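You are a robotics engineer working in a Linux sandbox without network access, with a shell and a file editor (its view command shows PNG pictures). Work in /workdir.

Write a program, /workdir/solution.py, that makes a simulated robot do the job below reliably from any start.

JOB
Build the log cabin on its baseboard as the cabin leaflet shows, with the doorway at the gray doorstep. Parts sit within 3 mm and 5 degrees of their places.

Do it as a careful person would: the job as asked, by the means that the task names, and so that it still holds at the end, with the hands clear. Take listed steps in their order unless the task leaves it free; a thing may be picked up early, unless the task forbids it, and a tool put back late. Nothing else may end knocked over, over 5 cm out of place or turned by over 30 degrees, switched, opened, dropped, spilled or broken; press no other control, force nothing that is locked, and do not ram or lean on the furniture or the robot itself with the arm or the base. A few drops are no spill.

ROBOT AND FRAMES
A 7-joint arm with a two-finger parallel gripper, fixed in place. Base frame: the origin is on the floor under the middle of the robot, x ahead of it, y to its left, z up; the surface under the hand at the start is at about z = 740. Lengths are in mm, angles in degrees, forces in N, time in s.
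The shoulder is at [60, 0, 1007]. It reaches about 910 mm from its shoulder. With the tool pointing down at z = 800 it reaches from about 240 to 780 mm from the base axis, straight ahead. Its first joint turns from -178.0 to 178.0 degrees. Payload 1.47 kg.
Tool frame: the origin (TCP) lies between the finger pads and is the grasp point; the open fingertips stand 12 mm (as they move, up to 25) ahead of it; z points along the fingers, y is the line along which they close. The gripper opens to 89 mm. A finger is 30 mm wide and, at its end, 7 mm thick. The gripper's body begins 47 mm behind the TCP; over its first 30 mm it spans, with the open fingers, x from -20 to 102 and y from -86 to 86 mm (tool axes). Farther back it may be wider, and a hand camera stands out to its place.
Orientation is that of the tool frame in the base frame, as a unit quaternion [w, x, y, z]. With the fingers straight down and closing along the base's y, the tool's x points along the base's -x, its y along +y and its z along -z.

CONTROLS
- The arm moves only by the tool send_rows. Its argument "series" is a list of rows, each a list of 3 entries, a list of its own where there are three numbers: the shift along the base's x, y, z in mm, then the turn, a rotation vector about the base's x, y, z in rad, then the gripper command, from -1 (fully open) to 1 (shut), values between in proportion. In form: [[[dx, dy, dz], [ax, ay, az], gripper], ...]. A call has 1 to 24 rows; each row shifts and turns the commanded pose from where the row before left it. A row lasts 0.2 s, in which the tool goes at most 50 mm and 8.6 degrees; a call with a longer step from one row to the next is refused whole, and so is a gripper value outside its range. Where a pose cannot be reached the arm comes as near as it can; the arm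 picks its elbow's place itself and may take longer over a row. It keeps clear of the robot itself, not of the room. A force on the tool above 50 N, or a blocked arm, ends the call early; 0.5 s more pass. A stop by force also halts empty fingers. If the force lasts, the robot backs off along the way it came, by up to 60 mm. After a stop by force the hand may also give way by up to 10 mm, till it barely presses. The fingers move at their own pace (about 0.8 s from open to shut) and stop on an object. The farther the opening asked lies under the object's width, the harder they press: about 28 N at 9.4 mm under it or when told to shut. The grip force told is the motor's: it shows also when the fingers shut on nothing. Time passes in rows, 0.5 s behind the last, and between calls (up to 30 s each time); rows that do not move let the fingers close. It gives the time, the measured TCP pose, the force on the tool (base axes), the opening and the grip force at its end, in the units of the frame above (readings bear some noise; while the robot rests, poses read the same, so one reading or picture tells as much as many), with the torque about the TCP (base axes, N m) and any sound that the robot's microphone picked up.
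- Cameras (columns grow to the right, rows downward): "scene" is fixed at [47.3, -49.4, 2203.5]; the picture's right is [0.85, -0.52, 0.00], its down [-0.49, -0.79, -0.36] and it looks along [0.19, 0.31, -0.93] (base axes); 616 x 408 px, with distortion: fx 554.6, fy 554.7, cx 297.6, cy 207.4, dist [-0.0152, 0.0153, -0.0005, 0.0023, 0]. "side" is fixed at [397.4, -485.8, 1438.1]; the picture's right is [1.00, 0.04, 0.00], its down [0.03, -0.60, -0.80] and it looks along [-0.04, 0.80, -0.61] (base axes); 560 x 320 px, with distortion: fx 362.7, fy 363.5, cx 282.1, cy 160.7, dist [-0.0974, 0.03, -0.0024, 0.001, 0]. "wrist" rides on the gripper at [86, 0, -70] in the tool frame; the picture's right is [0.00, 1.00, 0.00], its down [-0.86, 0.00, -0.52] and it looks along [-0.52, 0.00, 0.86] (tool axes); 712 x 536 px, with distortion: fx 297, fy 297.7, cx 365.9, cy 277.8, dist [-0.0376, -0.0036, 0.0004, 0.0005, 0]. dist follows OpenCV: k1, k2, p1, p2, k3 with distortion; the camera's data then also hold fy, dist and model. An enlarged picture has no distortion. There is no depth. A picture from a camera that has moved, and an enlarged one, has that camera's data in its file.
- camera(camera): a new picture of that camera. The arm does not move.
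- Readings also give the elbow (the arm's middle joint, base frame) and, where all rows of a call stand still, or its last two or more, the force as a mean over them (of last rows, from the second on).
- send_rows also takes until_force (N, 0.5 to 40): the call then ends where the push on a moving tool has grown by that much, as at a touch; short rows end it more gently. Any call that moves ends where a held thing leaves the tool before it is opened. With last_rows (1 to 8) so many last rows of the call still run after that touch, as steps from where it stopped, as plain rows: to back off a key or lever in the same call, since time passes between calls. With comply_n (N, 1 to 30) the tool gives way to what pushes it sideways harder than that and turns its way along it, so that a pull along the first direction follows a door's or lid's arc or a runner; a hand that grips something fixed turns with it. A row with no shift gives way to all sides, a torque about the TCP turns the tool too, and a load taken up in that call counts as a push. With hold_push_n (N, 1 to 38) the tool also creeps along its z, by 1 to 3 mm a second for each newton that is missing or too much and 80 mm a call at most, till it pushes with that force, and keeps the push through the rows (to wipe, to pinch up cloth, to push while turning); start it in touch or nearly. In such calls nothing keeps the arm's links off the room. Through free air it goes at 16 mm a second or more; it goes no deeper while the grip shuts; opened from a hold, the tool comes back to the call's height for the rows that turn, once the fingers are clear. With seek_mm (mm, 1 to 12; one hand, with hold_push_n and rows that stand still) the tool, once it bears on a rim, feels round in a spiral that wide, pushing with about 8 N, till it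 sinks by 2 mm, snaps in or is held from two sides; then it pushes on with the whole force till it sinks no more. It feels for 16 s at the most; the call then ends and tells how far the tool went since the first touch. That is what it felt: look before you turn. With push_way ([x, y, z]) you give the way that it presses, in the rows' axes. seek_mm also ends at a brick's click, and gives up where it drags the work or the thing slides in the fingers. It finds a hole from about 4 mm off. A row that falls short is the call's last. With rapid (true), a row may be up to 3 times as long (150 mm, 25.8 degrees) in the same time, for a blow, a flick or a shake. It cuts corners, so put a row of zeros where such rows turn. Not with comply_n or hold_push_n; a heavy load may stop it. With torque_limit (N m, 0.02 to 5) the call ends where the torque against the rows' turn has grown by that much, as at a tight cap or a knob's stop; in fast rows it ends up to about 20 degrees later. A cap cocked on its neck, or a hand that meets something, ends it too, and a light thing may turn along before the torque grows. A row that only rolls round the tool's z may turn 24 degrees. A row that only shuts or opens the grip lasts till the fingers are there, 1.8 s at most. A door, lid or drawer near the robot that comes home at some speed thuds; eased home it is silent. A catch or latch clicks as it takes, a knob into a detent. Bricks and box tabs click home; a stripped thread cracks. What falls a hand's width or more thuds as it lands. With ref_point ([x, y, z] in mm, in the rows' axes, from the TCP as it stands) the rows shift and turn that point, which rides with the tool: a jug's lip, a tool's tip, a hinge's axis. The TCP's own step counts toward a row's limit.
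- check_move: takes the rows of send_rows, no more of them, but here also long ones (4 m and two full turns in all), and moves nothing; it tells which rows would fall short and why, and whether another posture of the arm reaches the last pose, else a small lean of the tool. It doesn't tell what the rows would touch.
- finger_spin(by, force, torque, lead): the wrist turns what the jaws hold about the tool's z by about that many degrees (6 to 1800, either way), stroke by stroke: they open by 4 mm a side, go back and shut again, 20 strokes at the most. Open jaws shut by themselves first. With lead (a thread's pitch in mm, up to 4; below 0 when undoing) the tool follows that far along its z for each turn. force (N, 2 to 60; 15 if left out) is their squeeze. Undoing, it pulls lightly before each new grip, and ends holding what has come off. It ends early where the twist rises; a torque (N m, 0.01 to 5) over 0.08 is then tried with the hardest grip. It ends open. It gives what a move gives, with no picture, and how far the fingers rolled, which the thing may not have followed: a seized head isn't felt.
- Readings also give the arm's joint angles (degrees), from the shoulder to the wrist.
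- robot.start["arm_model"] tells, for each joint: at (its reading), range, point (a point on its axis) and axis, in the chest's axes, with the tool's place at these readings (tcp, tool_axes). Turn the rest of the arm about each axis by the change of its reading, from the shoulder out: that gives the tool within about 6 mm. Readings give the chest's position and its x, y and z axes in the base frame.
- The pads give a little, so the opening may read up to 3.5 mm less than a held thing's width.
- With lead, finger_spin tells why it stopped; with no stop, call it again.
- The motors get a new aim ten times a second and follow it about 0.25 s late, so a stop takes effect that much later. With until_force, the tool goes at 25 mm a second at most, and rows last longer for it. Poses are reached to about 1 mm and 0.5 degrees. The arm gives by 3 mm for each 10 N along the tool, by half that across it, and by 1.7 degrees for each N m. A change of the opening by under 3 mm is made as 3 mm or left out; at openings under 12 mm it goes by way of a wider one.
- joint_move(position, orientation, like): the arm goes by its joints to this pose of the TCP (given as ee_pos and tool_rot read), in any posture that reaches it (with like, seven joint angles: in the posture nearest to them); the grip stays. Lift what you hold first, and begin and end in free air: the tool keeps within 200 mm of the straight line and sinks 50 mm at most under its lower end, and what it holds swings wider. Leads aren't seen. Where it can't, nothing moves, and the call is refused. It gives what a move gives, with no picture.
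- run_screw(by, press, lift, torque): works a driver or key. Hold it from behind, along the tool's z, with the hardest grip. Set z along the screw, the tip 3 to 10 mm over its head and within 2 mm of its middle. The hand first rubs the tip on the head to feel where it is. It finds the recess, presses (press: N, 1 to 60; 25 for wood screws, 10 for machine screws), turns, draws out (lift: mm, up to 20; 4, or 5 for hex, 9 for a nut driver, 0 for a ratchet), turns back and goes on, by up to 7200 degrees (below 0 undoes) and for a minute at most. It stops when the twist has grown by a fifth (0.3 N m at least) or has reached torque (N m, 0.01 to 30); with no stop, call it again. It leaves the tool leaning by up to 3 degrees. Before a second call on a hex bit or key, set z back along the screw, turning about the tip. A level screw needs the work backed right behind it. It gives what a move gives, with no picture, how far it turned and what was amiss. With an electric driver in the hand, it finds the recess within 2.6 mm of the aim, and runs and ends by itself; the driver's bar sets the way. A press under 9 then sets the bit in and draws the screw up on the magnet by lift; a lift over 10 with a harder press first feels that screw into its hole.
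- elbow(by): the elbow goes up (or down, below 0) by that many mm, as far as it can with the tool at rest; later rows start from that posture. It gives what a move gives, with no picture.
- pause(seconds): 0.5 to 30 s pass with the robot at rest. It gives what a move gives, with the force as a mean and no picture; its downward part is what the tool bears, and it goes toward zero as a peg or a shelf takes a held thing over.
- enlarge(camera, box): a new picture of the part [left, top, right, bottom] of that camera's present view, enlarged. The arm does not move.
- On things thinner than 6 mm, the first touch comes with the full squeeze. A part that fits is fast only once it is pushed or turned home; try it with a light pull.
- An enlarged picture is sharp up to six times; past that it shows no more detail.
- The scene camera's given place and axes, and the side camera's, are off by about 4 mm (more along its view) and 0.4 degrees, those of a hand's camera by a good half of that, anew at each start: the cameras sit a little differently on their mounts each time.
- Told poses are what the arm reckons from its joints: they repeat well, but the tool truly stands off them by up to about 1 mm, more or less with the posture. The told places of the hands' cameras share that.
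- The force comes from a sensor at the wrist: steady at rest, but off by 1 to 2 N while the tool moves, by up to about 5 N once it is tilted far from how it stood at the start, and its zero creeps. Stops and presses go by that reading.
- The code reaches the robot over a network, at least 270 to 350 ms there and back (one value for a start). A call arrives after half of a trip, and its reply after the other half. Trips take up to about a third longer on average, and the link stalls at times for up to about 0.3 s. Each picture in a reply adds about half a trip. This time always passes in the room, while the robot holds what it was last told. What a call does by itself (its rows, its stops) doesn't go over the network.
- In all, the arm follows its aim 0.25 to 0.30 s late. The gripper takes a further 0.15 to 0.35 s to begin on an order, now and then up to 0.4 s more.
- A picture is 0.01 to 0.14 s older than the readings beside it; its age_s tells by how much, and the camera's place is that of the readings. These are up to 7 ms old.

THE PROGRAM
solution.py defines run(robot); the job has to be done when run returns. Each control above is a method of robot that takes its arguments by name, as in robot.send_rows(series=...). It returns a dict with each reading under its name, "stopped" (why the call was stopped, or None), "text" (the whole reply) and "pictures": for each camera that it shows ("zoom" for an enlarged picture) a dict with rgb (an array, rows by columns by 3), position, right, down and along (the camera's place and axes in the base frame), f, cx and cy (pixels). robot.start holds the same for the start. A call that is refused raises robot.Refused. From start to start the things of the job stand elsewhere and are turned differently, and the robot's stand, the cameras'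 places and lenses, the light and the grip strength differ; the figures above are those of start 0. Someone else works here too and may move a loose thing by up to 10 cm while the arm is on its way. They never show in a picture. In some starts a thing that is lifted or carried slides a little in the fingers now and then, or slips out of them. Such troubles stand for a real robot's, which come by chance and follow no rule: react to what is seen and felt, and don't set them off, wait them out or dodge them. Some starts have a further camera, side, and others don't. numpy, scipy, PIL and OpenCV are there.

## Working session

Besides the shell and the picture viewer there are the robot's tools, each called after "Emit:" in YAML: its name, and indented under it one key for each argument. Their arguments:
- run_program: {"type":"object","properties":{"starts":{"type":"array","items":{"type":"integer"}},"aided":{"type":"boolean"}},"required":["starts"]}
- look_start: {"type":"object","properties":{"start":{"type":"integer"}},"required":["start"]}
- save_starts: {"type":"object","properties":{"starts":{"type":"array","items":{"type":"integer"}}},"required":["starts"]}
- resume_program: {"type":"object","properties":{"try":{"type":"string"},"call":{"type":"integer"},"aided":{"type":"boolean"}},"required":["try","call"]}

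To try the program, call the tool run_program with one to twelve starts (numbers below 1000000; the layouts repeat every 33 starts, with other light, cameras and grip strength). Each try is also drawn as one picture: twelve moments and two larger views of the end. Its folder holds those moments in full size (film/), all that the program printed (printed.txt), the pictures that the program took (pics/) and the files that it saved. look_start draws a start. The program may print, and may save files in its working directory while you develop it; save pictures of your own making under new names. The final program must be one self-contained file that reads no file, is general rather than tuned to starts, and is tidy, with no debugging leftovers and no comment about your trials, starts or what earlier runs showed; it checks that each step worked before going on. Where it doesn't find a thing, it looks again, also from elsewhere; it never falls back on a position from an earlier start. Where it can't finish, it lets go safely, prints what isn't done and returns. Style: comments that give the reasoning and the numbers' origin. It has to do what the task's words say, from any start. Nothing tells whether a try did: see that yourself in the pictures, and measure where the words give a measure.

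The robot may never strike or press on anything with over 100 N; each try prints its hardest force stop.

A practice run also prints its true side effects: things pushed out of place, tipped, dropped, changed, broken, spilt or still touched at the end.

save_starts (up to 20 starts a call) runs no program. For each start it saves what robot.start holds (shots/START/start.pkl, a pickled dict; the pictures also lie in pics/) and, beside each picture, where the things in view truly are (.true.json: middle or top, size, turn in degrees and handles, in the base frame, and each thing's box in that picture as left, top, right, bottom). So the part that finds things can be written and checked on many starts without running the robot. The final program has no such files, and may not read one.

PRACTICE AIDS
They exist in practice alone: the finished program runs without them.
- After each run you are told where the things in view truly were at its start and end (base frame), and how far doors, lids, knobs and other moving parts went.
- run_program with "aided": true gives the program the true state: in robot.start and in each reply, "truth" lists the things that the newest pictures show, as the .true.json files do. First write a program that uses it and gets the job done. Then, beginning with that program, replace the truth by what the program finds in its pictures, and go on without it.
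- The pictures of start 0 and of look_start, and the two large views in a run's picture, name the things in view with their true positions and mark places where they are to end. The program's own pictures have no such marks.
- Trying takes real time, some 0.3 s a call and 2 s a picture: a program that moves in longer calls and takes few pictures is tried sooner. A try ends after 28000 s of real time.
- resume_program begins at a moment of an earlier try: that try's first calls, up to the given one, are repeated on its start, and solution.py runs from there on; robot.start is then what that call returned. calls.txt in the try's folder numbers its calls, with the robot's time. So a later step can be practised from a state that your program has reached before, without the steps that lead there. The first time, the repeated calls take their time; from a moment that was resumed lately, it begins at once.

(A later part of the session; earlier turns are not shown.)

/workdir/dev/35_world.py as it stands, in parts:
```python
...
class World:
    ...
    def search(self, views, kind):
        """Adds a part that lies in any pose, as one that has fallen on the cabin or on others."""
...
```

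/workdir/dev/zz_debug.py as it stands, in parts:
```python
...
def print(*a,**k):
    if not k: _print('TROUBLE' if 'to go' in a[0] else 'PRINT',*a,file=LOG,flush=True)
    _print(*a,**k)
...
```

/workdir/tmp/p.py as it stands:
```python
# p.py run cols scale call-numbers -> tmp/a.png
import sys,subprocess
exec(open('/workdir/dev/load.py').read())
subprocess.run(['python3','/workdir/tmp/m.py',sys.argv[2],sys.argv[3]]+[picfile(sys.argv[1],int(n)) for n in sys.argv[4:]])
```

View /workdir/tmp/a.png

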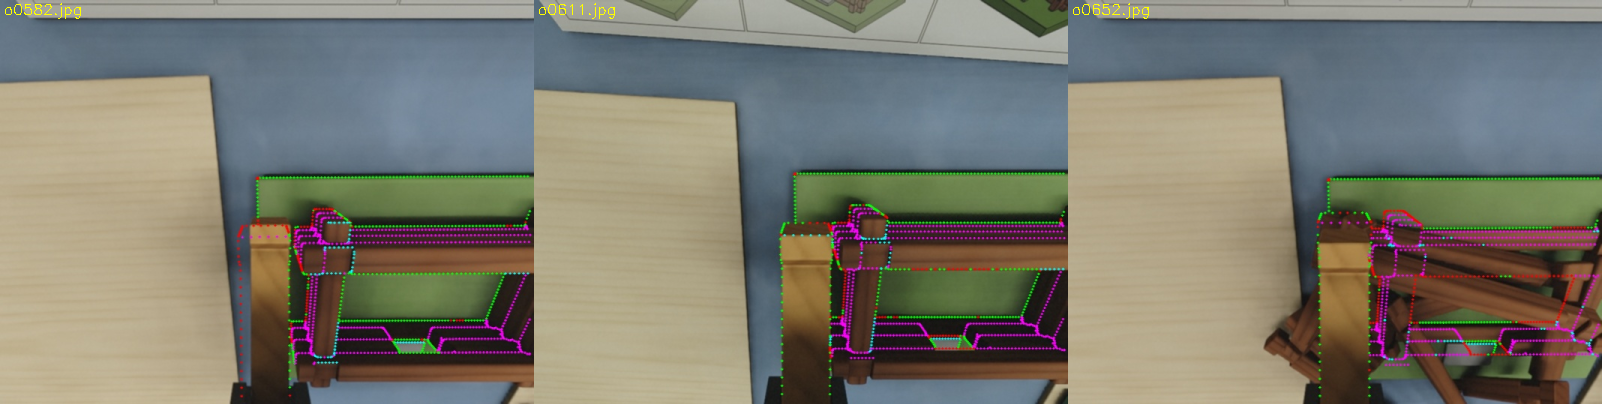

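```bash
cd /workdir; cat dev/30_vision.py | sed -n 95,249p; python3 - <<'E'
import re,glob,collections,numpy as np
D=collections.defaultdict(list)
for f in sorted(glob.glob('runs/0[234]*/log.txt')):
    kind=None
    L=open(f).read().split('\n')
    for i,l in enumerate(L):
        m=re.search(r' pick (\w+)',l)
        if m: kind=m.group(1)
        m=re.search(r'(\d+)  line_up dhold (\[.*?\]) m ([\d.]+)',l)
        if m and kind: D[kind].append((float(m.group(3)),f.split('/')[1],m.group(1),m.group(2),L[i+1][:70]))
for k,v in D.items():
    v.sort(); a=np.array([x[0] for x in v]); print(k,len(v),np.percentile(a,[1,5,25,50,95]).round(2))
    for x in v[:9]: print('    ',x)
E
```

```text
            for paint, corners in zip(body.shape.paints, body.shape.corners):
                pixels, depth = self.project(carry(body.T, corners))
                if paint in paints and depth.min() > 20:
                    outline = cv2.convexHull(pixels.round().astype(np.int32))
                    cv2.fillConvexPoly(mask, outline, 1)
                    rim = 1 + int(2 * spare * self.f / depth.min())
                    cv2.polylines(mask, [outline], True, 1, rim)
        return mask

    def sample(self, pixels, image=None):
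        return cv2.remap(self.rgb if image is None else image, pixels.astype(np.float32), None,
                         cv2.INTER_LINEAR, borderMode=cv2.BORDER_REPLICATE)


class Edges:
    """A body's visible edge points in a view, each with the picture's edges across it."""

    def __init__(self, body, view, others, reach):
        shape, R = body.shape, body.T[:3, :3]
        at, a, b = carry(body.T, shape.at), shape.side_a @ R.T, shape.side_b @ R.T
        sight = unit(at - view.eye)
        swap = ((a - b) * sight).sum(1) > 0
        a, b = np.where(swap[:, None], b, a), np.where(swap[:, None], a, b)
        face_a, face_b = -(a * sight).sum(1), -(b * sight).sum(1)
        outline = (face_a > 0) & (face_b <= 0)
        # The light comes from above: a crease shows where its faces rise differently.
        crease = (face_b > 0.15) & ((a * b).sum(1) < 0.75) & (abs(a[:, 2] - b[:, 2]) > 0.4)
        keep = np.flatnonzero((outline | crease) & view.sees(at))
        for other in others:
            keep = keep[other.hits(view.eye, at[keep]) < 0]
        self.view, self.at, self.span = view, at[keep], shape.span[keep]
        self.count = len(keep)
        if not self.count:
            return
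        a, b, sight, outline, face_a = a[keep], b[keep], sight[keep], outline[keep], face_a[keep]
        tangent = shape.tangent[keep] @ R.T
        self.span = self.span * np.linalg.norm(np.cross(tangent, sight), axis=1)
        # `across` is square to the edge and to the sight line, and leads away from face a.
        self.across = unit(np.cross(tangent, sight))
        over_a = np.cross(tangent, a)
        over_a *= -np.sign((over_a * b).sum(1, keepdims=True))
        self.across *= -np.sign((self.across * over_a).sum(1, keepdims=True) + 1e-9)
        paints = np.array(shape.paints)[shape.piece[keep]]
        alike = ~outline
        for other in others:
            behind = other.hits(view.eye, self.at + self.across + 300 * sight)
            alike |= (behind >= 0) & (np.array(other.shape.paints)[behind] == paints)
        brighter = np.where(outline, 0, np.sign(a[:, 2] - b[:, 2]))
        shaded = outline & (a[:, 2] < 0.1) & (face_a > 0.12)
        self._search(reach, paints, alike, brighter, shaded)
        self.sure = ~alike
        # The foot of a steep face runs into its own shadow, so it is a poor measure.
        self.worth = self.span * np.where(shaded, 1.0 if body.aloft else 0.15, 1.0)

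    def _search(self, reach, paints, alike, brighter, shaded):
        view = self.view
        pixels, depth = view.project(self.at)
        self.grain = depth / view.f                              # mm for a pixel
        pitch = max(np.median(self.grain), 0.2)
        way = view.project(self.at + pitch * self.across)[0] - pixels
        n = int(reach / pitch) + 6
        steps = np.arange(-n, n + 1)
        line = pixels[:, None] + steps[None, :, None] * way[:, None]
        aside = way[:, None, ::-1] * [1.5, -1.5]
        rgb = sum(view.sample(line + k * aside) for k in (-1, 0, 1)) / 3
        rise = np.linalg.norm(rgb[:, 2:] - rgb[:, :-2], axis=2)
        before, peak, after = rise[:, 2:-4], rise[:, 3:-3], rise[:, 4:-2]
        self.offsets = pitch * (steps[4:-4] + np.clip(
            0.5 * (after - before) / np.maximum(2 * peak - before - after, 1e-3), -0.5, 0.5))
        inner = (rgb[:, 1:-7] + rgb[:, 2:-6]) / 2
        outer = (rgb[:, 6:-2] + rgb[:, 7:-1]) / 2
        contrast = np.linalg.norm(np.log((inner + 15) / (outer + 15)), axis=2)
        step_down = (inner - outer).sum(2) > 0
        dark = np.clip((48 - inner.max(2)) / 22, 0, 1)
        like_in, like_out = np.zeros((2,) + peak.shape)
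        for paint in set(paints):
            rows = paints == paint
            like_in[rows] = likeness(paint, tint(inner[rows]) - view.cast)
            like_out[rows] = likeness(paint, tint(outer[rows]) - view.cast)
        # An outline has the part's paint inside and another outside. A steep
        # face may be nearly black, and is darker than the ground behind it.
        trust = np.where(shaded[:, None], np.maximum(like_in, dark) * np.where(step_down, 0.2, 1),
                         np.maximum(like_in, 0.25 * dark)) * (1 - 0.9 * like_out)
        order = np.where(brighter[:, None] == 0, 0.3, 0.6 * (step_down == (brighter[:, None] > 0)))
        trust = np.where(alike[:, None], order * np.maximum(like_in, like_out), trust)
        self.weights = (trust * contrast ** 2 / (contrast ** 2 + 0.25 ** 2)
                        * ((peak > before) & (peak >= after) & (peak > 3)))

    def pull(self, moved, width):
        """Mean offset and weight of the picture's edges near points that have `moved` across."""
        width = np.maximum(width, 0.7 * self.grain)[:, None]
        gaps = self.offsets - moved[:, None]
        near = self.weights * np.exp(-0.5 * (gaps / width) ** 2)
        total = near.sum(1)
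        return (near * gaps).sum(1) / (total + 1e-9), total / (total + 0.15)


def fit(bodies, views, slack, others=(), reach=(6, 3, 1.5), about=None, mount_slack=None):
    """Moves the bodies as one until their edges lie on the pictures' edges.

    slack: how far (mm and degrees, in the frame `about`) they are expected to be off.
    With mount_slack the camera's seat on the hand is fitted too, and returned.
    Sets each body's match.
    """
    about = bodies[0].T.copy() if about is None else about
    starts, seats = [b.T for b in bodies], [v.T for v in views]
    everything = list(bodies) + [b for b in others if b not in bodies
                                 and any(b.near(own, 40) for own in bodies)]
    stiffness = np.r_[slack, np.full(6, 1e-6) if mount_slack is None else mount_slack] ** -2.0
    change = np.zeros(12)
    for limit in reach:
        seen = [(b, Edges(b, v, everything, limit)) for b in bodies for v in views]
        seen = [(b, e) for b, e in seen if e.count]
        here = about @ untwist(change[:6])
        slopes = [np.c_[_slopes(e, here), -_slopes(e, e.view.T)] for _, e in seen]
        step = np.zeros(12)
        for width in limit * np.array([0.6, 0.45, 0.35, 0.25, 0.18, 0.18]):
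            normal, side = np.diag(stiffness), -stiffness * (change + step)
            for (_, e), slope in zip(seen, slopes):
                gap, weight = e.pull(slope @ step, width)
                # Neighbouring points err alike: 8 mm of edge count as one measurement.
                weight = weight * e.worth / 8 / (0.15 ** 2 + (0.4 * e.grain) ** 2)
                normal, side = normal + (slope.T * weight) @ slope, side + slope.T @ (weight * gap)
            step += np.linalg.solve(normal, side)
        change += step
        for body, start in zip(bodies, starts):
            body.T = about @ untwist(change[:6]) @ inv(about) @ start
        for view, seat in zip(views, seats):
            view.T = seat @ untwist(change[6:])
    for body in bodies:
        found, total = 0.0, 15.0   # a scrap of outline proves little
        for (owner, e), slope in zip(seen, slopes):
            if owner is body:
                found += (e.pull(slope @ step, 0.4)[1] * e.span)[e.sure].sum()
                total += e.span[e.sure].sum()
        body.match = found / total
    return untwist(change[6:])


def fit_along(body, views, slack, others, about):
    """Fits a part that may have slid far along itself, which its long edges wouldn't show."""
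    start, tries = body.T, []
    for slide in (0, -7, 7, -14, 14, -21, 21, -28, 28):
        body.T = start @ shift(x=slide)
        fit([body], views, slack, others, (5, 2.5, 1.2), about)
        tries.append((body.match - 0.001 * abs(slide), body.T))
    body.match, body.T = max(tries, key=lambda pair: pair[0])


def _slopes(edges, T):
    """How far each point moves across its edge for 1 mm or 1 degree of a twist in frame T."""
    moment = np.radians(np.cross(edges.at - T[:3, 3], edges.across))
    return np.c_[edges.across @ T[:3, :3], moment @ T[:3, :3]]


end 406 [0.55 0.58 0.61 0.64 0.69]
     (0.42, '035_start29', '554', '[-0.47, -0.37, 0.3, -0.01, 0.42, -0.11]', '   h 3.9 True')
     (0.46, '035_start29', '562', '[-0.03, 0.04, 0.07, -0.01, 0.15, -0.01]', '   h 4.0 True')
     (0.54, '025_start1', '265', '[0.02, -0.24, -0.54, -0.01, 0.48, 0.07]', '   h -0.3 True')
     (0.54, '034_start10', '259', '[-0.01, 0.24, -0.12, 0.0, 0.17, -0.02]', '   h -0.4 True')
     (0.55, '025_start5', '455', '[-0.06, 0.2, -0.72, -0.01, 0.36, 0.1]', '   h 4.4 True')
     (0.55, '034_start10', '416', '[0.06, 0.19, -0.2, 0.0, -0.04, 0.02]', '   h 0.3 True')
     (0.55, '035_start29', '569', '[0.54, 0.6, -0.99, -0.02, 0.12, 0.06]', '   h 3.0 True')
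     (0.56, '031_start1', '356', '[-0.39, -0.24, -0.01, -0.0, 0.32, 0.05]', '357 DROP left end log of course 3 [-109.2   -0.6   91.9]')
     (0.56, '041_start67', '281', '[-0.04, 0.2, -0.38, 0.0, 0.19, 0.11]', '   h 0.1 True')
long 308 [0.55 0.59 0.67 0.7  0.74]
     (0.5, '034_start3', '465', '[1.65, 0.01, -2.52, -0.02, 6.31, -0.02]', 'TROUBLE With 8 parts to go: the long log has slid in the fingers.')
     (0.5, '035_start7', '661', '[1.92, 0.15, -2.75, 0.01, 5.21, 0.03]', 'TROUBLE With 8 parts to go: the long log has slid in the fingers.')
     (0.52, '041_start69', '505', '[1.06, 0.1, -0.82, 0.02, 2.14, 0.05]', '   h -0.8 True')
     (0.55, '025_start1', '718', '[0.88, -0.2, -0.73, 0.01, 0.41, -0.06]', '   h 3.5 True')
     (0.56, '036_start14', '485', '[0.65, 0.31, -0.47, 0.01, 0.49, 0.04]', '   h -0.0 True')
     (0.57, '025_start1', '724', '[0.09, -0.02, -0.25, 0.0, -0.71, -0.0]', '   h 0.3 True')
     (0.57, '034_start3', '527', '[-3.27, 0.32, 0.03, 0.01, 0.5, 0.18]', 'TROUBLE With 7 parts to go: the long log has slid in the fingers.')
     (0.57, '036_start16', '524', '[0.16, -0.02, -0.29, 0.0, -0.08, -0.06]', '   h 0.3 True')
     (0.57, '036_start19', '506', '[0.53, -0.21, -0.5, -0.01, 1.14, -0.04]', '   h 1.8 True')
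door 296 [0.57 0.59 0.63 0.65 0.69]
     (0.56, '030_start17', '720', '[-0.02, -0.02, -0.03, 0.01, 0.13, 0.04]', '   h 4.9 True')
     (0.57, '025_start1', '387', '[0.83, -0.24, 0.42, -0.0, -2.2, -0.04]', '   h 0.7 True')
     (0.57, '030_start17', '693', '[0.04, -0.08, -0.13, 0.0, -0.06, 0.07]', '   h 8.2 True')
     (0.57, '041_start73', '235', '[-1.02, 0.21, -0.95, 0.01, 1.3, 0.05]', '   h 0.5 True')
     (0.58, '030_start17', '1154', '[-0.01, -0.15, -0.23, -0.01, 0.7, -0.05]', '   h 0.8 True')
     (0.58, '030_start17', '699', '[0.05, -0.04, -0.13, 0.01, -0.05, 0.06]', '   h 8.7 True')
     (0.58, '030_start17', '706', '[-0.02, -0.03, -0.0, 0.01, -0.02, 0.04]', '   h 8.2 True')
     (0.58, '030_start17', '713', '[-0.02, -0.01, 0.01, 0.01, -0.04, 0.03]', '   h 6.8 True')
     (0.58, '036_start14', '386', '[0.1, 0.01, -0.25, 0.0, -0.04, -0.01]', '   h 0.5 True')
gable 136 [0.35 0.52 0.59 0.62 0.75]
     (0.26, '025_start1', '764', '[0.05, -0.03, -0.13, 0.01, 0.27, -0.03]', '   h 6.7 True')
     (0.34, '044_start70', '582', '[1.21, -1.1, 0.54, 0.01, -0.85, -0.41]', 'TROUBLE With 6 parts to go: something is in the way of the left gable ')
     (0.37, '025_start1', '770', '[-9.88, 0.07, 0.38, 0.01, 0.77, -0.01]', '   h 9.9 True')
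     (0.5, '025_start1', '757', '[-4.99, -0.23, 0.77, 0.0, 7.74, -0.08]', '   h 9.7 True')
     (0.51, '034_start8', '571', '[-0.41, 0.01, -0.34, -0.0, 0.46, 0.02]', '   h -0.3 True')
     (0.52, '025_start1', '797', '[0.35, -0.31, -0.34, -0.02, 0.46, 0.03]', '   h 4.7 True')
     (0.52, '025_start1', '809', '[0.05, -0.03, -0.14, -0.01, -0.03, 0.01]', '   h 0.8 True')
     (0.52, '034_start10', '551', '[0.88, 0.22, -0.55, -0.0, 0.29, 0.06]', '   h 0.0 True')
     (0.53, '025_start1', '803', '[-0.01, 0.02, -0.25, -0.02, -0.06, 0.03]', '   h 4.9 True')
slat 256 [0.65 0.69 0.73 0.75 0.77]
     (0.35, '025_start1', '988', '[7.27, -0.35, -1.15, 0.02, -0.31, 0.06]', '   h 2.0 True')
     (0.59, '025_start1', '960', '[0.0, -0.26, 0.04, 0.01, -0.2, -0.06]', '   h 1.6 True')
     (0.64, '034_start7', '1383', '[-1.21, -0.06, -0.56, 0.0, 1.13, 0.01]', '   h 0.6 False')
     (0.66, '034_start32', '683', '[0.17, 0.43, -0.33, -0.02, 0.53, 0.35]', '   h 0.3 False')
     (0.67, '035_start32', '774', '[0.41, 0.54, -0.14, -0.01, 0.2, 0.31]', '   h 0.1 False')
     (0.67, '039_start14', '701', '[-0.69, 0.45, -0.07, -0.01, -0.1, -0.15]', '   h 0.1 False')
     (0.68, '034_start27', '640', '[-0.03, -0.08, -0.35, 0.0, 0.58, 0.1]', '   h 0.3 False')
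     (0.68, '036_start14', '639', '[-0.81, 0.15, -0.13, -0.0, 0.08, 0.17]', '   h 0.4 False')
     (0.68, '036_start19', '669', '[0.09, -0.11, -0.23, 0.0, 0.31, -0.05]', '   h -0.4 False')
```

```bash
cd /workdir; grep -A70 "fetch lower back" runs/044_start80/log.txt | cut -c1-220 | head -90
```

```text
616 fetch lower back roof slat
623  examine slat [487.  150.9 760. ] yaw 137.1 pitch 0.0 roll 0.0 m 0.56
632  pick slat [487.3 150.9 760. ] yaw 137.1 pitch 0.0 roll 0.0 m 0.76 hold [-12.   0.  23.] lean 0 open 44.6 -> 32.9
635  line_up dhold [-0.2, 0.14, 0.04, -0.0, -0.03, -0.04] m 0.74 dbase [-0.21, 0.3, -0.15] m 0.72
   h 0.2 False
TROUBLE With 4 parts to go: the lower back roof slat isn't to be seen in its seat.
649 fetch lower back roof slat
TROUBLE With 4 parts to go: the roof slat isn't where it was seen.
656  stock: missing {} surplus {}
687  stock done: missing {} surplus {} []
687 fetch lower back roof slat
693  examine slat [525.9 192.9 760. ] yaw 137.1 pitch 0.0 roll -0.0 m 0.56
703  pick slat [526.  192.9 760. ] yaw 137.0 pitch 0.0 roll -0.0 m 0.75 hold [-12.   0.  23.] lean 0 open 44.6 -> 32.9
706  line_up dhold [-0.34, 0.21, -0.22, -0.0, 0.5, -0.13] m 0.72 dbase [-0.4, 0.16, -0.15] m 0.72
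   h 0.1 False
719 == lower back roof slat off 0.34 [-0.2  1.   0.2  1.5  0.1  0.1] m 0.74 t 1241
719 fetch lower front roof slat
726  examine slat [564.5 234.7 760. ] yaw 137.1 pitch 0.0 roll -0.0 m 0.59
736  pick slat [565.  234.5 760. ] yaw 137.0 pitch 0.0 roll -0.0 m 0.73 hold [-12.   0.  23.] lean 0 open 44.6 -> 32.9
740  line_up dhold [0.02, 0.05, 0.01, -0.0, -0.13, 0.1] m 0.74 dbase [0.51, 0.27, -0.01] m 0.60
   h 1.2 False
753 == lower front roof slat off 0.29 [-0.1 -0.1  0.3  1.4  0.1  0.1] m 0.78 t 1302
753 fetch upper back roof slat
759  examine slat [603.3 276.4 760. ] yaw 137.1 pitch 0.0 roll -0.0 m 0.58
768  pick slat [603.6 276.2 760. ] yaw 137.4 pitch 0.0 roll -0.0 m 0.71 hold [-12.   0.  23.] lean 0 open 44.6 -> 32.9
772  line_up dhold [-0.14, 0.1, -0.03, -0.0, 0.05, 0.05] m 0.71 dbase [-0.42, 0.15, -0.05] m 0.76
   h -0.3 False
784 == upper back roof slat off 0.44 [ 0.   1.3 -0.3  1.8  0.1  0. ] m 0.71 t 1356
784 fetch upper front roof slat
790  examine slat [503.6 552.  743. ] yaw 139.2 pitch 0.0 roll -0.0 m 0.73
TROUBLE With 1 parts to go: the roof slat can't be gripped.
791 fetch upper front roof slat
797  examine slat [503.6 552.  743. ] yaw 139.2 pitch 0.0 roll -0.0 m 0.73
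TROUBLE With 1 parts to go: the roof slat can't be gripped.
798  stock: missing {} surplus {}
831  stock done: missing {} surplus {} []
831 fetch upper front roof slat
838  examine slat [503.6 551.9 743. ] yaw 139.2 pitch 0.0 roll -0.0 m 0.71
TROUBLE With 1 parts to go: the roof slat can't be gripped.
839  stock: missing {} surplus {}
874  stock done: missing {} surplus {} []
874 fetch upper front roof slat
880  examine slat [503.8 552.1 743. ] yaw 139.2 pitch 0.0 roll -0.0 m 0.76
TROUBLE With 1 parts to go: the roof slat can't be gripped.
881  stock: missing {} surplus {}
913  stock done: missing {} surplus {} []
913 fetch upper front roof slat
919  examine slat [503.5 551.9 743. ] yaw 139.2 pitch -0.0 roll -0.0 m 0.61
TROUBLE With 1 parts to go: the roof slat can't be gripped.
920  stock: missing {} surplus {}
955  stock done: missing {} surplus {} []
955 fetch upper front roof slat
962  examine slat [503.7 552.  743. ] yaw 139.2 pitch 0.0 roll -0.0 m 0.71
TROUBLE With 1 parts to go: the roof slat can't be gripped.
963  stock: missing {} surplus {}
996  stock done: missing {} surplus {} []
996 fetch upper front roof slat
1002  examine slat [503.6 552.  743. ] yaw 139.2 pitch 0.0 roll -0.0 m 0.72
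TROUBLE With 1 parts to go: the roof slat can't be gripped.
1003  stock: missing {} surplus {}
1036  stock done: missing {} surplus {} []
1036 fetch upper front roof slat
1043  examine slat [503.7 552.1 743. ] yaw 139.2 pitch 0.0 roll -0.0 m 0.75
TROUBLE With 1 parts to go: the roof slat can't be gripped.
1044  stock: missing {} surplus {}
1077  stock done: missing {} surplus {} []
1077 fetch upper front roof slat
1083  examine slat [503.7 552.  743. ] yaw 139.2 pitch 0.0 roll -0.0 m 0.71
TROUBLE With 1 parts to go: the roof slat can't be gripped.
1084  stock: missing {} surplus {}
1120  stock done: missing {} surplus {} []
1120 fetch upper front roof slat
1126  examine slat [503.7 552.  743. ] yaw 139.2 pitch 0.0 roll -0.0 m 0.71
TROUBLE With 1 parts to go: the roof slat can't be gripped.
PRINT Not done: the upper front roof slat isn't in.
END
```

```bash
cd /workdir; sed -n '630,650p' runs/044_start80/calls.txt | tr '\n' ';'; python3 tmp/p.py 044_start80 3 0.7 635 645 649 652 787 790; cat dev/35_world.py | sed -n 150,517p
```

```text
630 1094.2 s send_rows;631 1095.8 s send_rows;632 1097.5 s send_rows;633 1100.5 s send_rows;634 1101.8 s pause;635 1102.1 s enlarge;636 1104.2 s send_rows;637 1106.2 s send_rows;638 1109.7 s send_rows;639 1111.4 s send_rows;640 1112.9 s send_rows;641 1114.3 s send_rows;642 1118.1 s send_rows;643 1119.4 s pause;644 1119.8 s enlarge;645 1122.0 s send_rows;646 1123.4 s pause;647 1124.7 s pause;648 1125.0 s enlarge;649 1126.9 s pause;650 1128.2 s send_rows;    also fit on end. So each of its axes gets its turn as the most upright one.
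    """
    seeds = np.flatnonzero(votes >= 2)
    random = np.random.default_rng(0)
    inner = random.choice(shape.core, 120)
    weights = votes.flat[seeds] ** 3
    for axis in range(3) if len(seeds) >= 20 else ():
        turns = Rotation.from_quat(random.normal(size=(12000, 4)))
        turns = turns[abs(turns.as_matrix()[:, 2]).argmax(1) == axis]
        turns = Rotation.concatenate([turns] * 3)
        places = (cells.reshape(-1, 3)[random.choice(seeds, len(turns), p=weights / weights.sum())]
                  - turns.apply(random.choice(inner, len(turns))))
        for spread in 8 * 0.85 ** np.arange(14):
            points = places[:, None] + inner @ turns.as_matrix().transpose(0, 2, 1)
            index = np.moveaxis((points - cells[0, 0, 0]) / CELL, -1, 0)
            order = np.argsort(-map_coordinates(votes, index, order=1, cval=-3).mean(1))
            best = frame(turns[order[0]].as_matrix(), places[order[0]])
            parents = order[:150].repeat(20)
            noise = random.normal(0, spread, (len(parents), 6)) * [2, 0.6, 0.6, 1.5, 0.8, 0.8]
            places = places[parents] + turns[parents].apply(noise[:, :3])
            turns = turns[parents] * Rotation.from_rotvec(noise[:, 3:], degrees=True)
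        yield best


class World:
    """What is known of the things on the table."""

    def __init__(self, views, table, base):
        self.table, self.base = table.copy(), base
        self.table[2, 3] = base.T[2, 3] - BASE_H
        self.placed, self.loose, self.rails = [], [], []
        self.misses = []                       # tool poses at which a grip has failed
        self.grid = Grid(self.table @ shift(z=4), *TABLE / 2 - 12, 3.0)
        self.boards = self._find_boards(views, self.grid)
        self.lumps = self._find_lumps(views, self.grid)

    def _find_boards(self, views, grid):
        """A board is a pale rectangle of known size with the table's blue round it."""
        pale = np.nan_to_num(grid.share(views, ("board", "slat") + WOOD, spread=0.15))
        blue = np.nan_to_num(grid.share(views, ["table"]))
        pale[grid.footprint([self.base])] = -1
        boards = []
        sides = np.ptp(SHAPES["board"].points, axis=0)[:2]
        for score, T in grid.rectangles(pale - blue, blue, sides, np.arange(-20.0, 20.1, 2.0)):
            if score < 0.8:
                return boards
            boards.append(Body("board", shift(z=-4) @ T))
            fit(boards[-1:], views, SLIDING, [self.base], reach=(8, 4, 2))

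    def _find_lumps(self, views, grid):
        """Whatever else hides the table: the leaflets and the cloth. They get a leaflet's slope."""
        other = (grid.share(views, ["table"], spread=0.14) < 0.15) & (grid.share(views, WOOD) < 0.4)
        other = (other & ~grid.footprint(self.boards + [self.base], 12)).astype(np.uint8)
        # Shadows are thin and go; the brown prints on a leaflet are holes and get filled.
        other = cv2.morphologyEx(other, cv2.MORPH_OPEN, disc(3))
        for patch in blobs(other, 3000 / grid.cell ** 2):
            outlines = cv2.findContours(patch.astype(np.uint8), cv2.RETR_EXTERNAL,
                                        cv2.CHAIN_APPROX_SIMPLE)[0]
            cv2.drawContours(other, outlines, -1, 1, cv2.FILLED)
        other = cv2.morphologyEx(other, cv2.MORPH_CLOSE, disc(5))
        other = cv2.dilate(cv2.morphologyEx(other, cv2.MORPH_OPEN, disc(7)), disc(3))
        lumps = []
        for patch in blobs(other, 3000 / grid.cell ** 2):
            cells = carry(inv(self.table), grid.points[patch])[:, :2].astype(np.float32)
            rim = cv2.approxPolyDP(cv2.convexHull(cells), 4.0, True)[:, 0]
            if len(rim) > 2:
                corners = [(x, y + z * math.tan(math.radians(LEAFLET_LEAN)), z)
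                           for x, y in rim for z in (0, 300)]
                lumps.append(Body("lump", self.table, Shape([("table", corners)])))
        return lumps

    @property
    def cabin(self):
        return [self.base] + self.placed

    @property
    def obstacles(self):
        return self.cabin + self.loose + self.lumps + self.rails

    @property
    def vacant(self):
        return [seat for seat in SEATS if all(body.seat is not seat for body in self.placed)]

    @property
    def wanted(self):
        return collections.Counter(seat.kind for seat in self.vacant)

    @property
    def missing(self):
        return self.wanted - collections.Counter(body.kind for body in self.loose)

    @property
    def surplus(self):
        return collections.Counter(body.kind for body in self.loose) - self.wanted

    @property
    def cabin_lost(self):
        return self.base.match < 0.25

    @property
    def topmost(self):
        """The built-in parts that no other holds down."""
        return [body for body in self.placed if body.kind == "slat"
                or all(other.T[2, 3] < body.T[2, 3] + 1 for other in self.touching(body))]

    def touching(self, body):
        points = carry(body.T, body.shape.at)
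        return [other for other in self.placed if other.distance(points).min() < 1]

    def drift_under(self, seat):
        """How far the parts that cross under a seat were seen to be off their own seats."""
        drifts = [body.drift for body in self.touching(Body(seat.kind, self.base.T @ seat.T))
                  if abs(seat.T[:3, 0] @ body.seat.T[:3, 0]) < 0.5]
        return np.mean(drifts or [np.zeros(3)], axis=0)

    def move_cabin(self, T):
        """Puts the baseboard at T, with all that is built on it."""
        change = T @ inv(self.base.T)
        for body in self.cabin:
            body.T = change @ body.T

    def infer_rails(self):
        """The rails look like the board under them, but the slats on them tell their place."""
        for body in self.loose:
            ground = self.ground(body.middle[None])[0]
            if body.kind == "slat" and abs(body.low[2] - ground - RAIL_H) < 1:
                self.rails.append(Body("rails", shift(*body.middle[:2], ground)
                                       @ turn(z=heading(body.T[:3, 1]))))

    def unseat(self, body):
        self.placed.remove(body)
        self.loose.append(body)
        return body

    def on_base(self, body):
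        slab = self.base.shape.corners[0]
        local = carry(inv(self.base.T), body.middle)[:2]
        return ((local > slab.min(0)[:2]) & (local < slab.max(0)[:2])).all()

    def raised(self, body):
        """Does the part lie on others? A board's edge or a rail lifts it by 9 mm at most."""
        under = body.middle[2] - abs(body.resting[:3, 2]) @ body.size / 2
        return under > self.ground(body.middle[None])[0] + 11

    def on_table(self, points, margin):
        return (abs(carry(inv(self.table), points)[..., :2]) < TABLE / 2 - margin).all()

    def ground(self, points):
        """The height of the table, a board or the baseboard under each point."""
        heights = np.full(len(points), self.table[2, 3])
        for body in self.boards + [self.base]:
            slab = body.shape.corners[0]
            local = carry(inv(body.T), points)[:, :2]
            over = ((local > slab.min(0)[:2]) & (local < slab.max(0)[:2])).all(1)
            heights[over] = body.T[2, 3] + slab[:, 2].max()
        return heights

    def clearance(self, points, skip=(), enough=15.0):
        """The least distance of the points from the table and all that is on it, up to `enough`."""
        low, high = points.min(0), points.max(0)
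        least = min(enough, low[2] - self.table[2, 3])
        bodies = [body for body in self.boards + self.obstacles if body not in skip]
        lows, highs = np.array([(body.low, body.high) for body in bodies]).transpose(1, 0, 2)
        for k in np.flatnonzero(((low < highs + least) & (high > lows - least)).all(1)):
            if least < 0:
                break
            near = ((points > lows[k] - least) & (points < highs[k] + least)).all(1)
            least = bodies[k].distance(points[near]).min(initial=least)
        return least

    def has_room(self, points, gap, but):
        """Are the points that far from all but the ground and that one part?"""
        return all(body.distance(points).min() > gap for body in self.obstacles
                   if body is not but and body.distance(points[:1])[0] < 250)

    def room_round(self, body):
        """How far the part's points are, on average, from the things that could hinder a grip."""
        points = carry(body.T, body.shape.at[::8])
        others = [other for other in self.obstacles if other is not body]
        return np.min([other.distance(points) for other in others], axis=0).clip(0, 60).mean()

    def discover(self, views, middle=None):
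        """Adds the unknown parts that the views show, on the whole table or around a point."""
        # The pictures agree best at the height of the parts' tops.
        grid = Grid(self.table @ shift(z=16), *TABLE / 2 + 30, 2.0) if middle is None else \
            Grid(shift(*middle[:2], self.table[2, 3] + 16), 220, 220, 2.0)
        # Paint that runs out of the pictures could be taken for a shorter part.
        seen = np.any([view.sees(grid.points) for view in views], axis=0).astype(np.uint8)
        rim = cv2.erode(seen, disc(5), borderValue=0) == 0
        new = []
        for paints in (("slat",), WOOD):
            kinds = [kind for kind in self.wanted if SHAPES[kind].paints[0] in paints]
            share = np.nan_to_num(grid.share(views, paints, self.placed + self.loose))
            share[grid.footprint(self.loose + self.placed, 3) | self._off_limits(grid)] = 0
            done = np.zeros(share.shape, bool)
            while kinds:
                patches = blobs((share > 0.45) & ~done, 450 / grid.cell ** 2)
                if not patches:
                    break
                whole = not rim[patches[0]].any()
                body = whole and self._explain(views, grid, share, patches[0], kinds)
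                if body and self.admit(body):
                    new.append(body)
                    share[grid.footprint([body], 4)] = 0
                else:
                    done |= patches[0]
        return [body for body in new if body in self.loose]

    def admit(self, body):
        """Adds the part, unless it lies inside one that shows more of its outline."""
        # Two logs that run right through each other share 4000 cubic mm.
        inside = [other for other in self.loose + self.placed
                  if other.near(body, 0) and body.overlap(other) > 2000]
        if any(other in self.placed or other.match * other.size[0] > body.match * body.size[0]
               for other in inside):
            return False
        self.loose = [other for other in self.loose if other not in inside] + [body]
        return True

    def _off_limits(self, grid):
        """Cells with prints or sills, which have the parts' colours."""
        flat = grid.points.copy()
        flat[..., 2] = self.table[2, 3] + 20
        local = carry(inv(self.base.T), flat)
        sills = (abs(local[..., 0]) < 100) & (abs(abs(local[..., 1]) - BAY_Y) < 12)
        away = (abs(carry(inv(self.table), flat)[..., :2]) > TABLE / 2 + [-18, 60]).any(-1)
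        return np.any([sills, away] + [lump.distance(flat) < 0 for lump in self.lumps], axis=0)

    def _explain(self, views, grid, share, patch, kinds):
        """The part that best explains a patch of paint, or None."""
        rows, columns = np.nonzero(patch)
        top, left = max(rows.min() - 10, 0), max(columns.min() - 10, 0)
        near = share * (cv2.dilate(patch.astype(np.uint8), disc(12 / grid.cell)) > 0)
        bars = best_bars(near[top:rows.max() + 10, left:columns.max() + 10], grid.cell, kinds)
        good = max(0.25, max(bar[0] for bar in bars.values()) - 0.15)
        tries = []
        for kind, (score, cell, angle) in bars.items():
            if score < good:
                continue
            middle = grid.points[0, 0] + grid.T[:3, :2] @ (grid.cell * (cell + [left, top]))
            bar = shift(*middle[:2]) @ turn(z=heading(grid.T[:3, 0]) + angle)
            half = SHAPES[kind].high[0] - 5
            ends = self.ground(carry(bar, [[-half, 0, 0], [0, 0, 0], [half, 0, 0]]))
            if ends[1] < ends.max():                           # it leans over a board's edge
                bar = bar @ shift(z=ends[::2].mean()) @ turn(
                    y=math.degrees((ends[0] - ends[2]) / (2 * half)))
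            else:
                bar = bar @ shift(z=ends[1])
            close = [view for view in views if view.sees(bar[:3, 3], 20)]
            step = np.ptp(self.ground(carry(bar, [[0, -16, 0], [0, 16, 0]]))) > 0
            for pose in lying_poses(kind, step):
                body = Body(kind, bar @ pose)
                flat = self.refit(body, close, reach=(8, 4, 2))
                # A short part, tilted, also fits a piece of a long one, but leaves paint over.
                covers = grid.footprint([body], 3)[patch].mean()
                tries.append((body.match + 0.3 * score + 0.4 * covers + 0.08 * flat, body))
        best = max(tries, key=lambda item: item[0], default=(0, None))[1]
        return best if best and best.match > 0.4 else None

    def refit(self, body, views, reach=(4, 2, 1.5)):
        """Fits a part's pose. Tells whether it lies flat on the ground, and if so puts it there."""
        roll = {"gable": 15, "slat": 3}.get(body.kind, 0.3)   # a log's roll hardly shows
        others = self.cabin + self.loose
        fit([body], views, [5, 5, 5, roll, 6, 6], others, reach)
        lying = body.T @ body.resting
        flat = shift(*lying[:3, 3]) @ turn(z=heading(lying[:3, 0])) @ inv(body.resting)
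        points = carry(flat, body.shape.points)
        under = self.ground(body.middle[None])[0]
        if lying[2, 2] < 0.99 or abs(lying[2, 0]) > 0.06 or self.ground(points).max() > under:
            return False
        for height in (under, under + RAIL_H) if body.kind == "slat" else (under,):
            if abs(points[:, 2].min() - height) < 4:
                body.T = shift(z=height - points[:, 2].min()) @ flat
                fit([body], views, SLIDING, others, reach[-2:], shift(*body.middle))
                return True
        return False

    def revise(self, views, middle):
        """Checks the parts that the views show in full, and adds new ones around a point."""
        for board in self.boards:
            fit([board], views, [3, 3, 0.01, 0.01, 0.01, 0.5], self.cabin + self.loose, (8, 4, 1.5))
        for body in list(self.loose):
            showing = [view for view in views if view.sees(body.points).all()]
            if len(showing) > 1:
                self.refit(body, showing)
                if body.match < 0.4:
                    self.loose.remove(body)
        return self.discover(views, middle)

    def relocate(self, views):
        """Finds the cabin anew, wherever it has been moved, in pictures of the whole table."""
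        tries = []
        for T in [self.base.T] + base_guesses(views, self.table):
            self.move_cabin(T)
            fit(self.cabin, views, SLIDING, reach=(8, 4, 2))
            tries.append((self.base.match, self.base.T))
        # The old place wins a tie, as a roof may hide the doorstep that tells front from back.
        self.base.match, T = max(tries, key=lambda item: item[0] + 0.1 * (item is tries[0]))
        self.move_cabin(T)

    def start_afresh(self, views):
        """Finds the cabin, the boards and the loose parts anew."""
        self.relocate(views)
        self.boards = max(self._find_boards(views, self.grid), self.boards, key=len)
        self.loose = []
        self.discover(views)

    def search(self, views, kind):
        """Adds a part that lies in any pose, as one that has fallen on the cabin or on others."""
        cells, votes = self._votes(views, SHAPES[kind].paints[0])
        tries = [Body(kind, self.table @ T) for T in likely_poses(cells, votes, SHAPES[kind])]
        for body in tries:
            close = [view for view in views if view.sees(body.middle, 20)]
            fit([body], close, [8, 8, 8, 12, 8, 8], self.cabin + self.loose, (8, 4, 2))
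        for body in sorted(tries, key=lambda body: -body.match)[:2]:
            if self.confirm(body, [view for view in views if view.sees(body.middle, 20)]):
                return

    def confirm(self, body, views):
        """Fits a fallen part, whose roll or ends may have been mistaken; adds it if it shows."""
        along, across = body.T[:3, 0], unit(np.cross(UP, body.T[:3, 0]))
        weight = body.shape.weight
        unrolled = frame(np.c_[along, across, np.cross(along, across)], carry(body.T, weight))
        starts = [unrolled @ turn(z=flip) @ turn(x=roll) @ shift(*-weight)
                  for roll in range(0, 360 if body.kind == "gable" else 180, 30)
                  for flip in ((0, 180) if body.kind == "door" else (0,))]
        others, tries = self.cabin + self.loose, []
        for body.T in [body.T] + starts:
            fit([body], views, [6, 6, 6, 10, 5, 5], others, (8, 4, 2))
            shared = sum(body.overlap(other) for other in self.cabin if other.near(body, 0))
            # Where the pictures hardly tell, a part is likeliest to be upright, as it fell.
            tries.append((body.match - 1e-4 * shared + 0.05 * body.T[2, 2] ** 2, body.T))
        body.T = max(tries, key=lambda item: item[0])[1]
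        fit_along(body, views, [5, 5, 5, 5, 5, 5], others, None)
        self.refit(body, views)
        return body.match > 0.35 and self.admit(body)

    def _votes(self, views, paint):
        """Cells over the table, in its frame, and how much the pictures speak for a part in each.

        A picture votes for a cell where it shows the paint and no known thing explains that, and
        against it where it shows something else and no known thing may be hiding the cell.
        """
        cells = np.stack(np.meshgrid(np.arange(-TABLE[0] / 2, TABLE[0] / 2, CELL),
                                     np.arange(-TABLE[1] / 2 - 40, TABLE[1] / 4, CELL),
                                     np.arange(-CELL / 2, 170, CELL), indexing="ij"), -1)
        points = carry(self.table, cells.reshape(-1, 3))
        votes = np.zeros(len(points))
        known = self.cabin + self.loose
        for view in views:
            rgb = cv2.GaussianBlur(view.rgb, (0, 0), 1.0)
            tints = tint(rgb) - view.cast
            like = likeness(paint, tints) > 0.35
            unsure = like | (rgb.max(2) < 40) | (view.covered(known, 1.5, WOOD + ("slat",)) > 0)
            # The two woods can be told apart only in good light.
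            alike = [other for other in WOOD if paint in WOOD and other != paint]
            distinct = (rgb.max(2) > 60) & np.all([likeness(o, tints) < 0.2 for o in alike], axis=0)
            fresh = like & (view.covered(known, 2.5, [paint]) == 0) & (
                distinct | (view.covered(known, 2.5, alike) == 0))
            seen = view.sees(points)
            column, row = view.project(points[seen])[0].round().astype(int).T
            votes[seen] += np.where(fresh, 1.0, np.where(unsure, 0.0, -1.5))[row, column]
        hopeful = np.flatnonzero(votes > -1)
        for body in self.boards + self.obstacles:
            votes[hopeful[body.distance(points[hopeful]) < -1]] = -3
        votes[points[:, 2] < self.table[2, 3]] = -3
        return cells, votes.clip(-3).reshape(cells.shape[:3])
Traceback (most recent call last):
  File "/workdir/tmp/p.py", line 4, in <module>
    subprocess.run(['python3','/workdir/tmp/m.py',sys.argv[2],sys.argv[3]]+[picfile(sys.argv[1],int(n)) for n in sys.argv[4:]])
                                                                            ~~~~~~~^^^^^^^^^^^^^^^^^^^^
  File "/workdir/dev/dbg.py", line 37, in picfile
    return fs[calls[-len(fs):].index(n)] if len(fs)<=len(calls) else fs[calls.index(n)]
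              ~~~~~~~~~~~~~~~~~~~~~~^^^
ValueError: 645 is not in list
```

```bash
cd /workdir; python3 tmp/p.py 044_start80 3 0.7 635 644 648 787 790; grep -n "sound\|^637\|^638" runs/044_start80/log.txt | head; cat dev/dbg.py
```

```text
import glob, json, os, pickle, time
from PIL import Image
np.set_printoptions(precision=2,suppress=True,linewidth=200)
def loadpic(f):
    p=json.load(open(f.replace('.png','.json')))
    p['rgb']=np.array(Image.open(f).convert('RGB')); return p
def overlay(view,bodies,others=(),s=1.5,gam=0.7):
    im=cv2.resize((255*(view.rgb.clip(0,255)/255)**gam).astype('u1'),None,fx=s,fy=s,interpolation=cv2.INTER_CUBIC)
    for b in bodies:
        e=Edges(b,view,list(bodies)+list(others),1.5)
        if not e.count: continue
        g,w=e.pull(np.zeros(e.count),0.4)
        for u,ww,su in zip(view.project(e.at)[0],w,e.sure):
            c=((0,255,0) if su else (0,255,255)) if ww>.4 else ((255,0,0) if su else (255,0,255))
            cv2.circle(im,tuple(int(x) for x in ((u+.5)*s-.5)*16),16,c,-1,cv2.LINE_AA,4)
    return im
def sheet(ims,out,cols,labels=None):
    w=max(i.shape[1] for i in ims);h=max(i.shape[0] for i in ims); rows=(len(ims)+cols-1)//cols
    M=np.zeros((h*rows,w*cols,3),'u1')
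    for k,i in enumerate(ims):
        M[(k//cols)*h:(k//cols)*h+i.shape[0],(k%cols)*w:(k%cols)*w+i.shape[1]]=i
        if labels: cv2.putText(M,str(labels[k]),((k%cols)*w+3,(k//cols)*h+14),0,.5,(255,255,0))
    Image.fromarray(M).save(out)
def desc(b):
    T=b.T; return '%s %s yaw %.1f pitch %.1f roll %.1f m %.2f'%(b.kind,b.middle.round(1),heading(T[:3,0]),math.degrees(math.asin(T[2,0])),math.degrees(math.atan2(T[2,1],T[2,2])),b.match)
def world_of(S):
    if isinstance(S,str): S=pickle.load(open(S,'rb'))
    w=World.__new__(World); w.table=S['table']; w.base=Body('base',S['base']); w.misses=[]; w.grid=Grid(w.table @ shift(z=4), *TABLE / 2 - 12, 3.0)
    for k in ('placed','loose','boards','lumps','rails'): setattr(w,k,[Body(a,T,None if P is None else Shape([('table',P)])) for a,T,P in S.get(k,[])])
    for b,d in zip(w.placed,S.get('drifts',[])): b.drift=d
    for b,k in zip(w.placed,S.get('seats',range(20))): b.seat=SEATS[k]
    w.base.match=1
    return w
def picfile(run,n):
    calls=[int(l.split()[0]) for l in open('/workdir/runs/%s/calls.txt'%run) if l.strip().endswith('enlarge')]
    fs=sorted(glob.glob('/workdir/runs/%s/pics/*_zoom.png'%run),key=lambda f:int(os.path.basename(f).split('_')[0]))
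    return fs[calls[-len(fs):].index(n)] if len(fs)<=len(calls) else fs[calls.index(n)]
```

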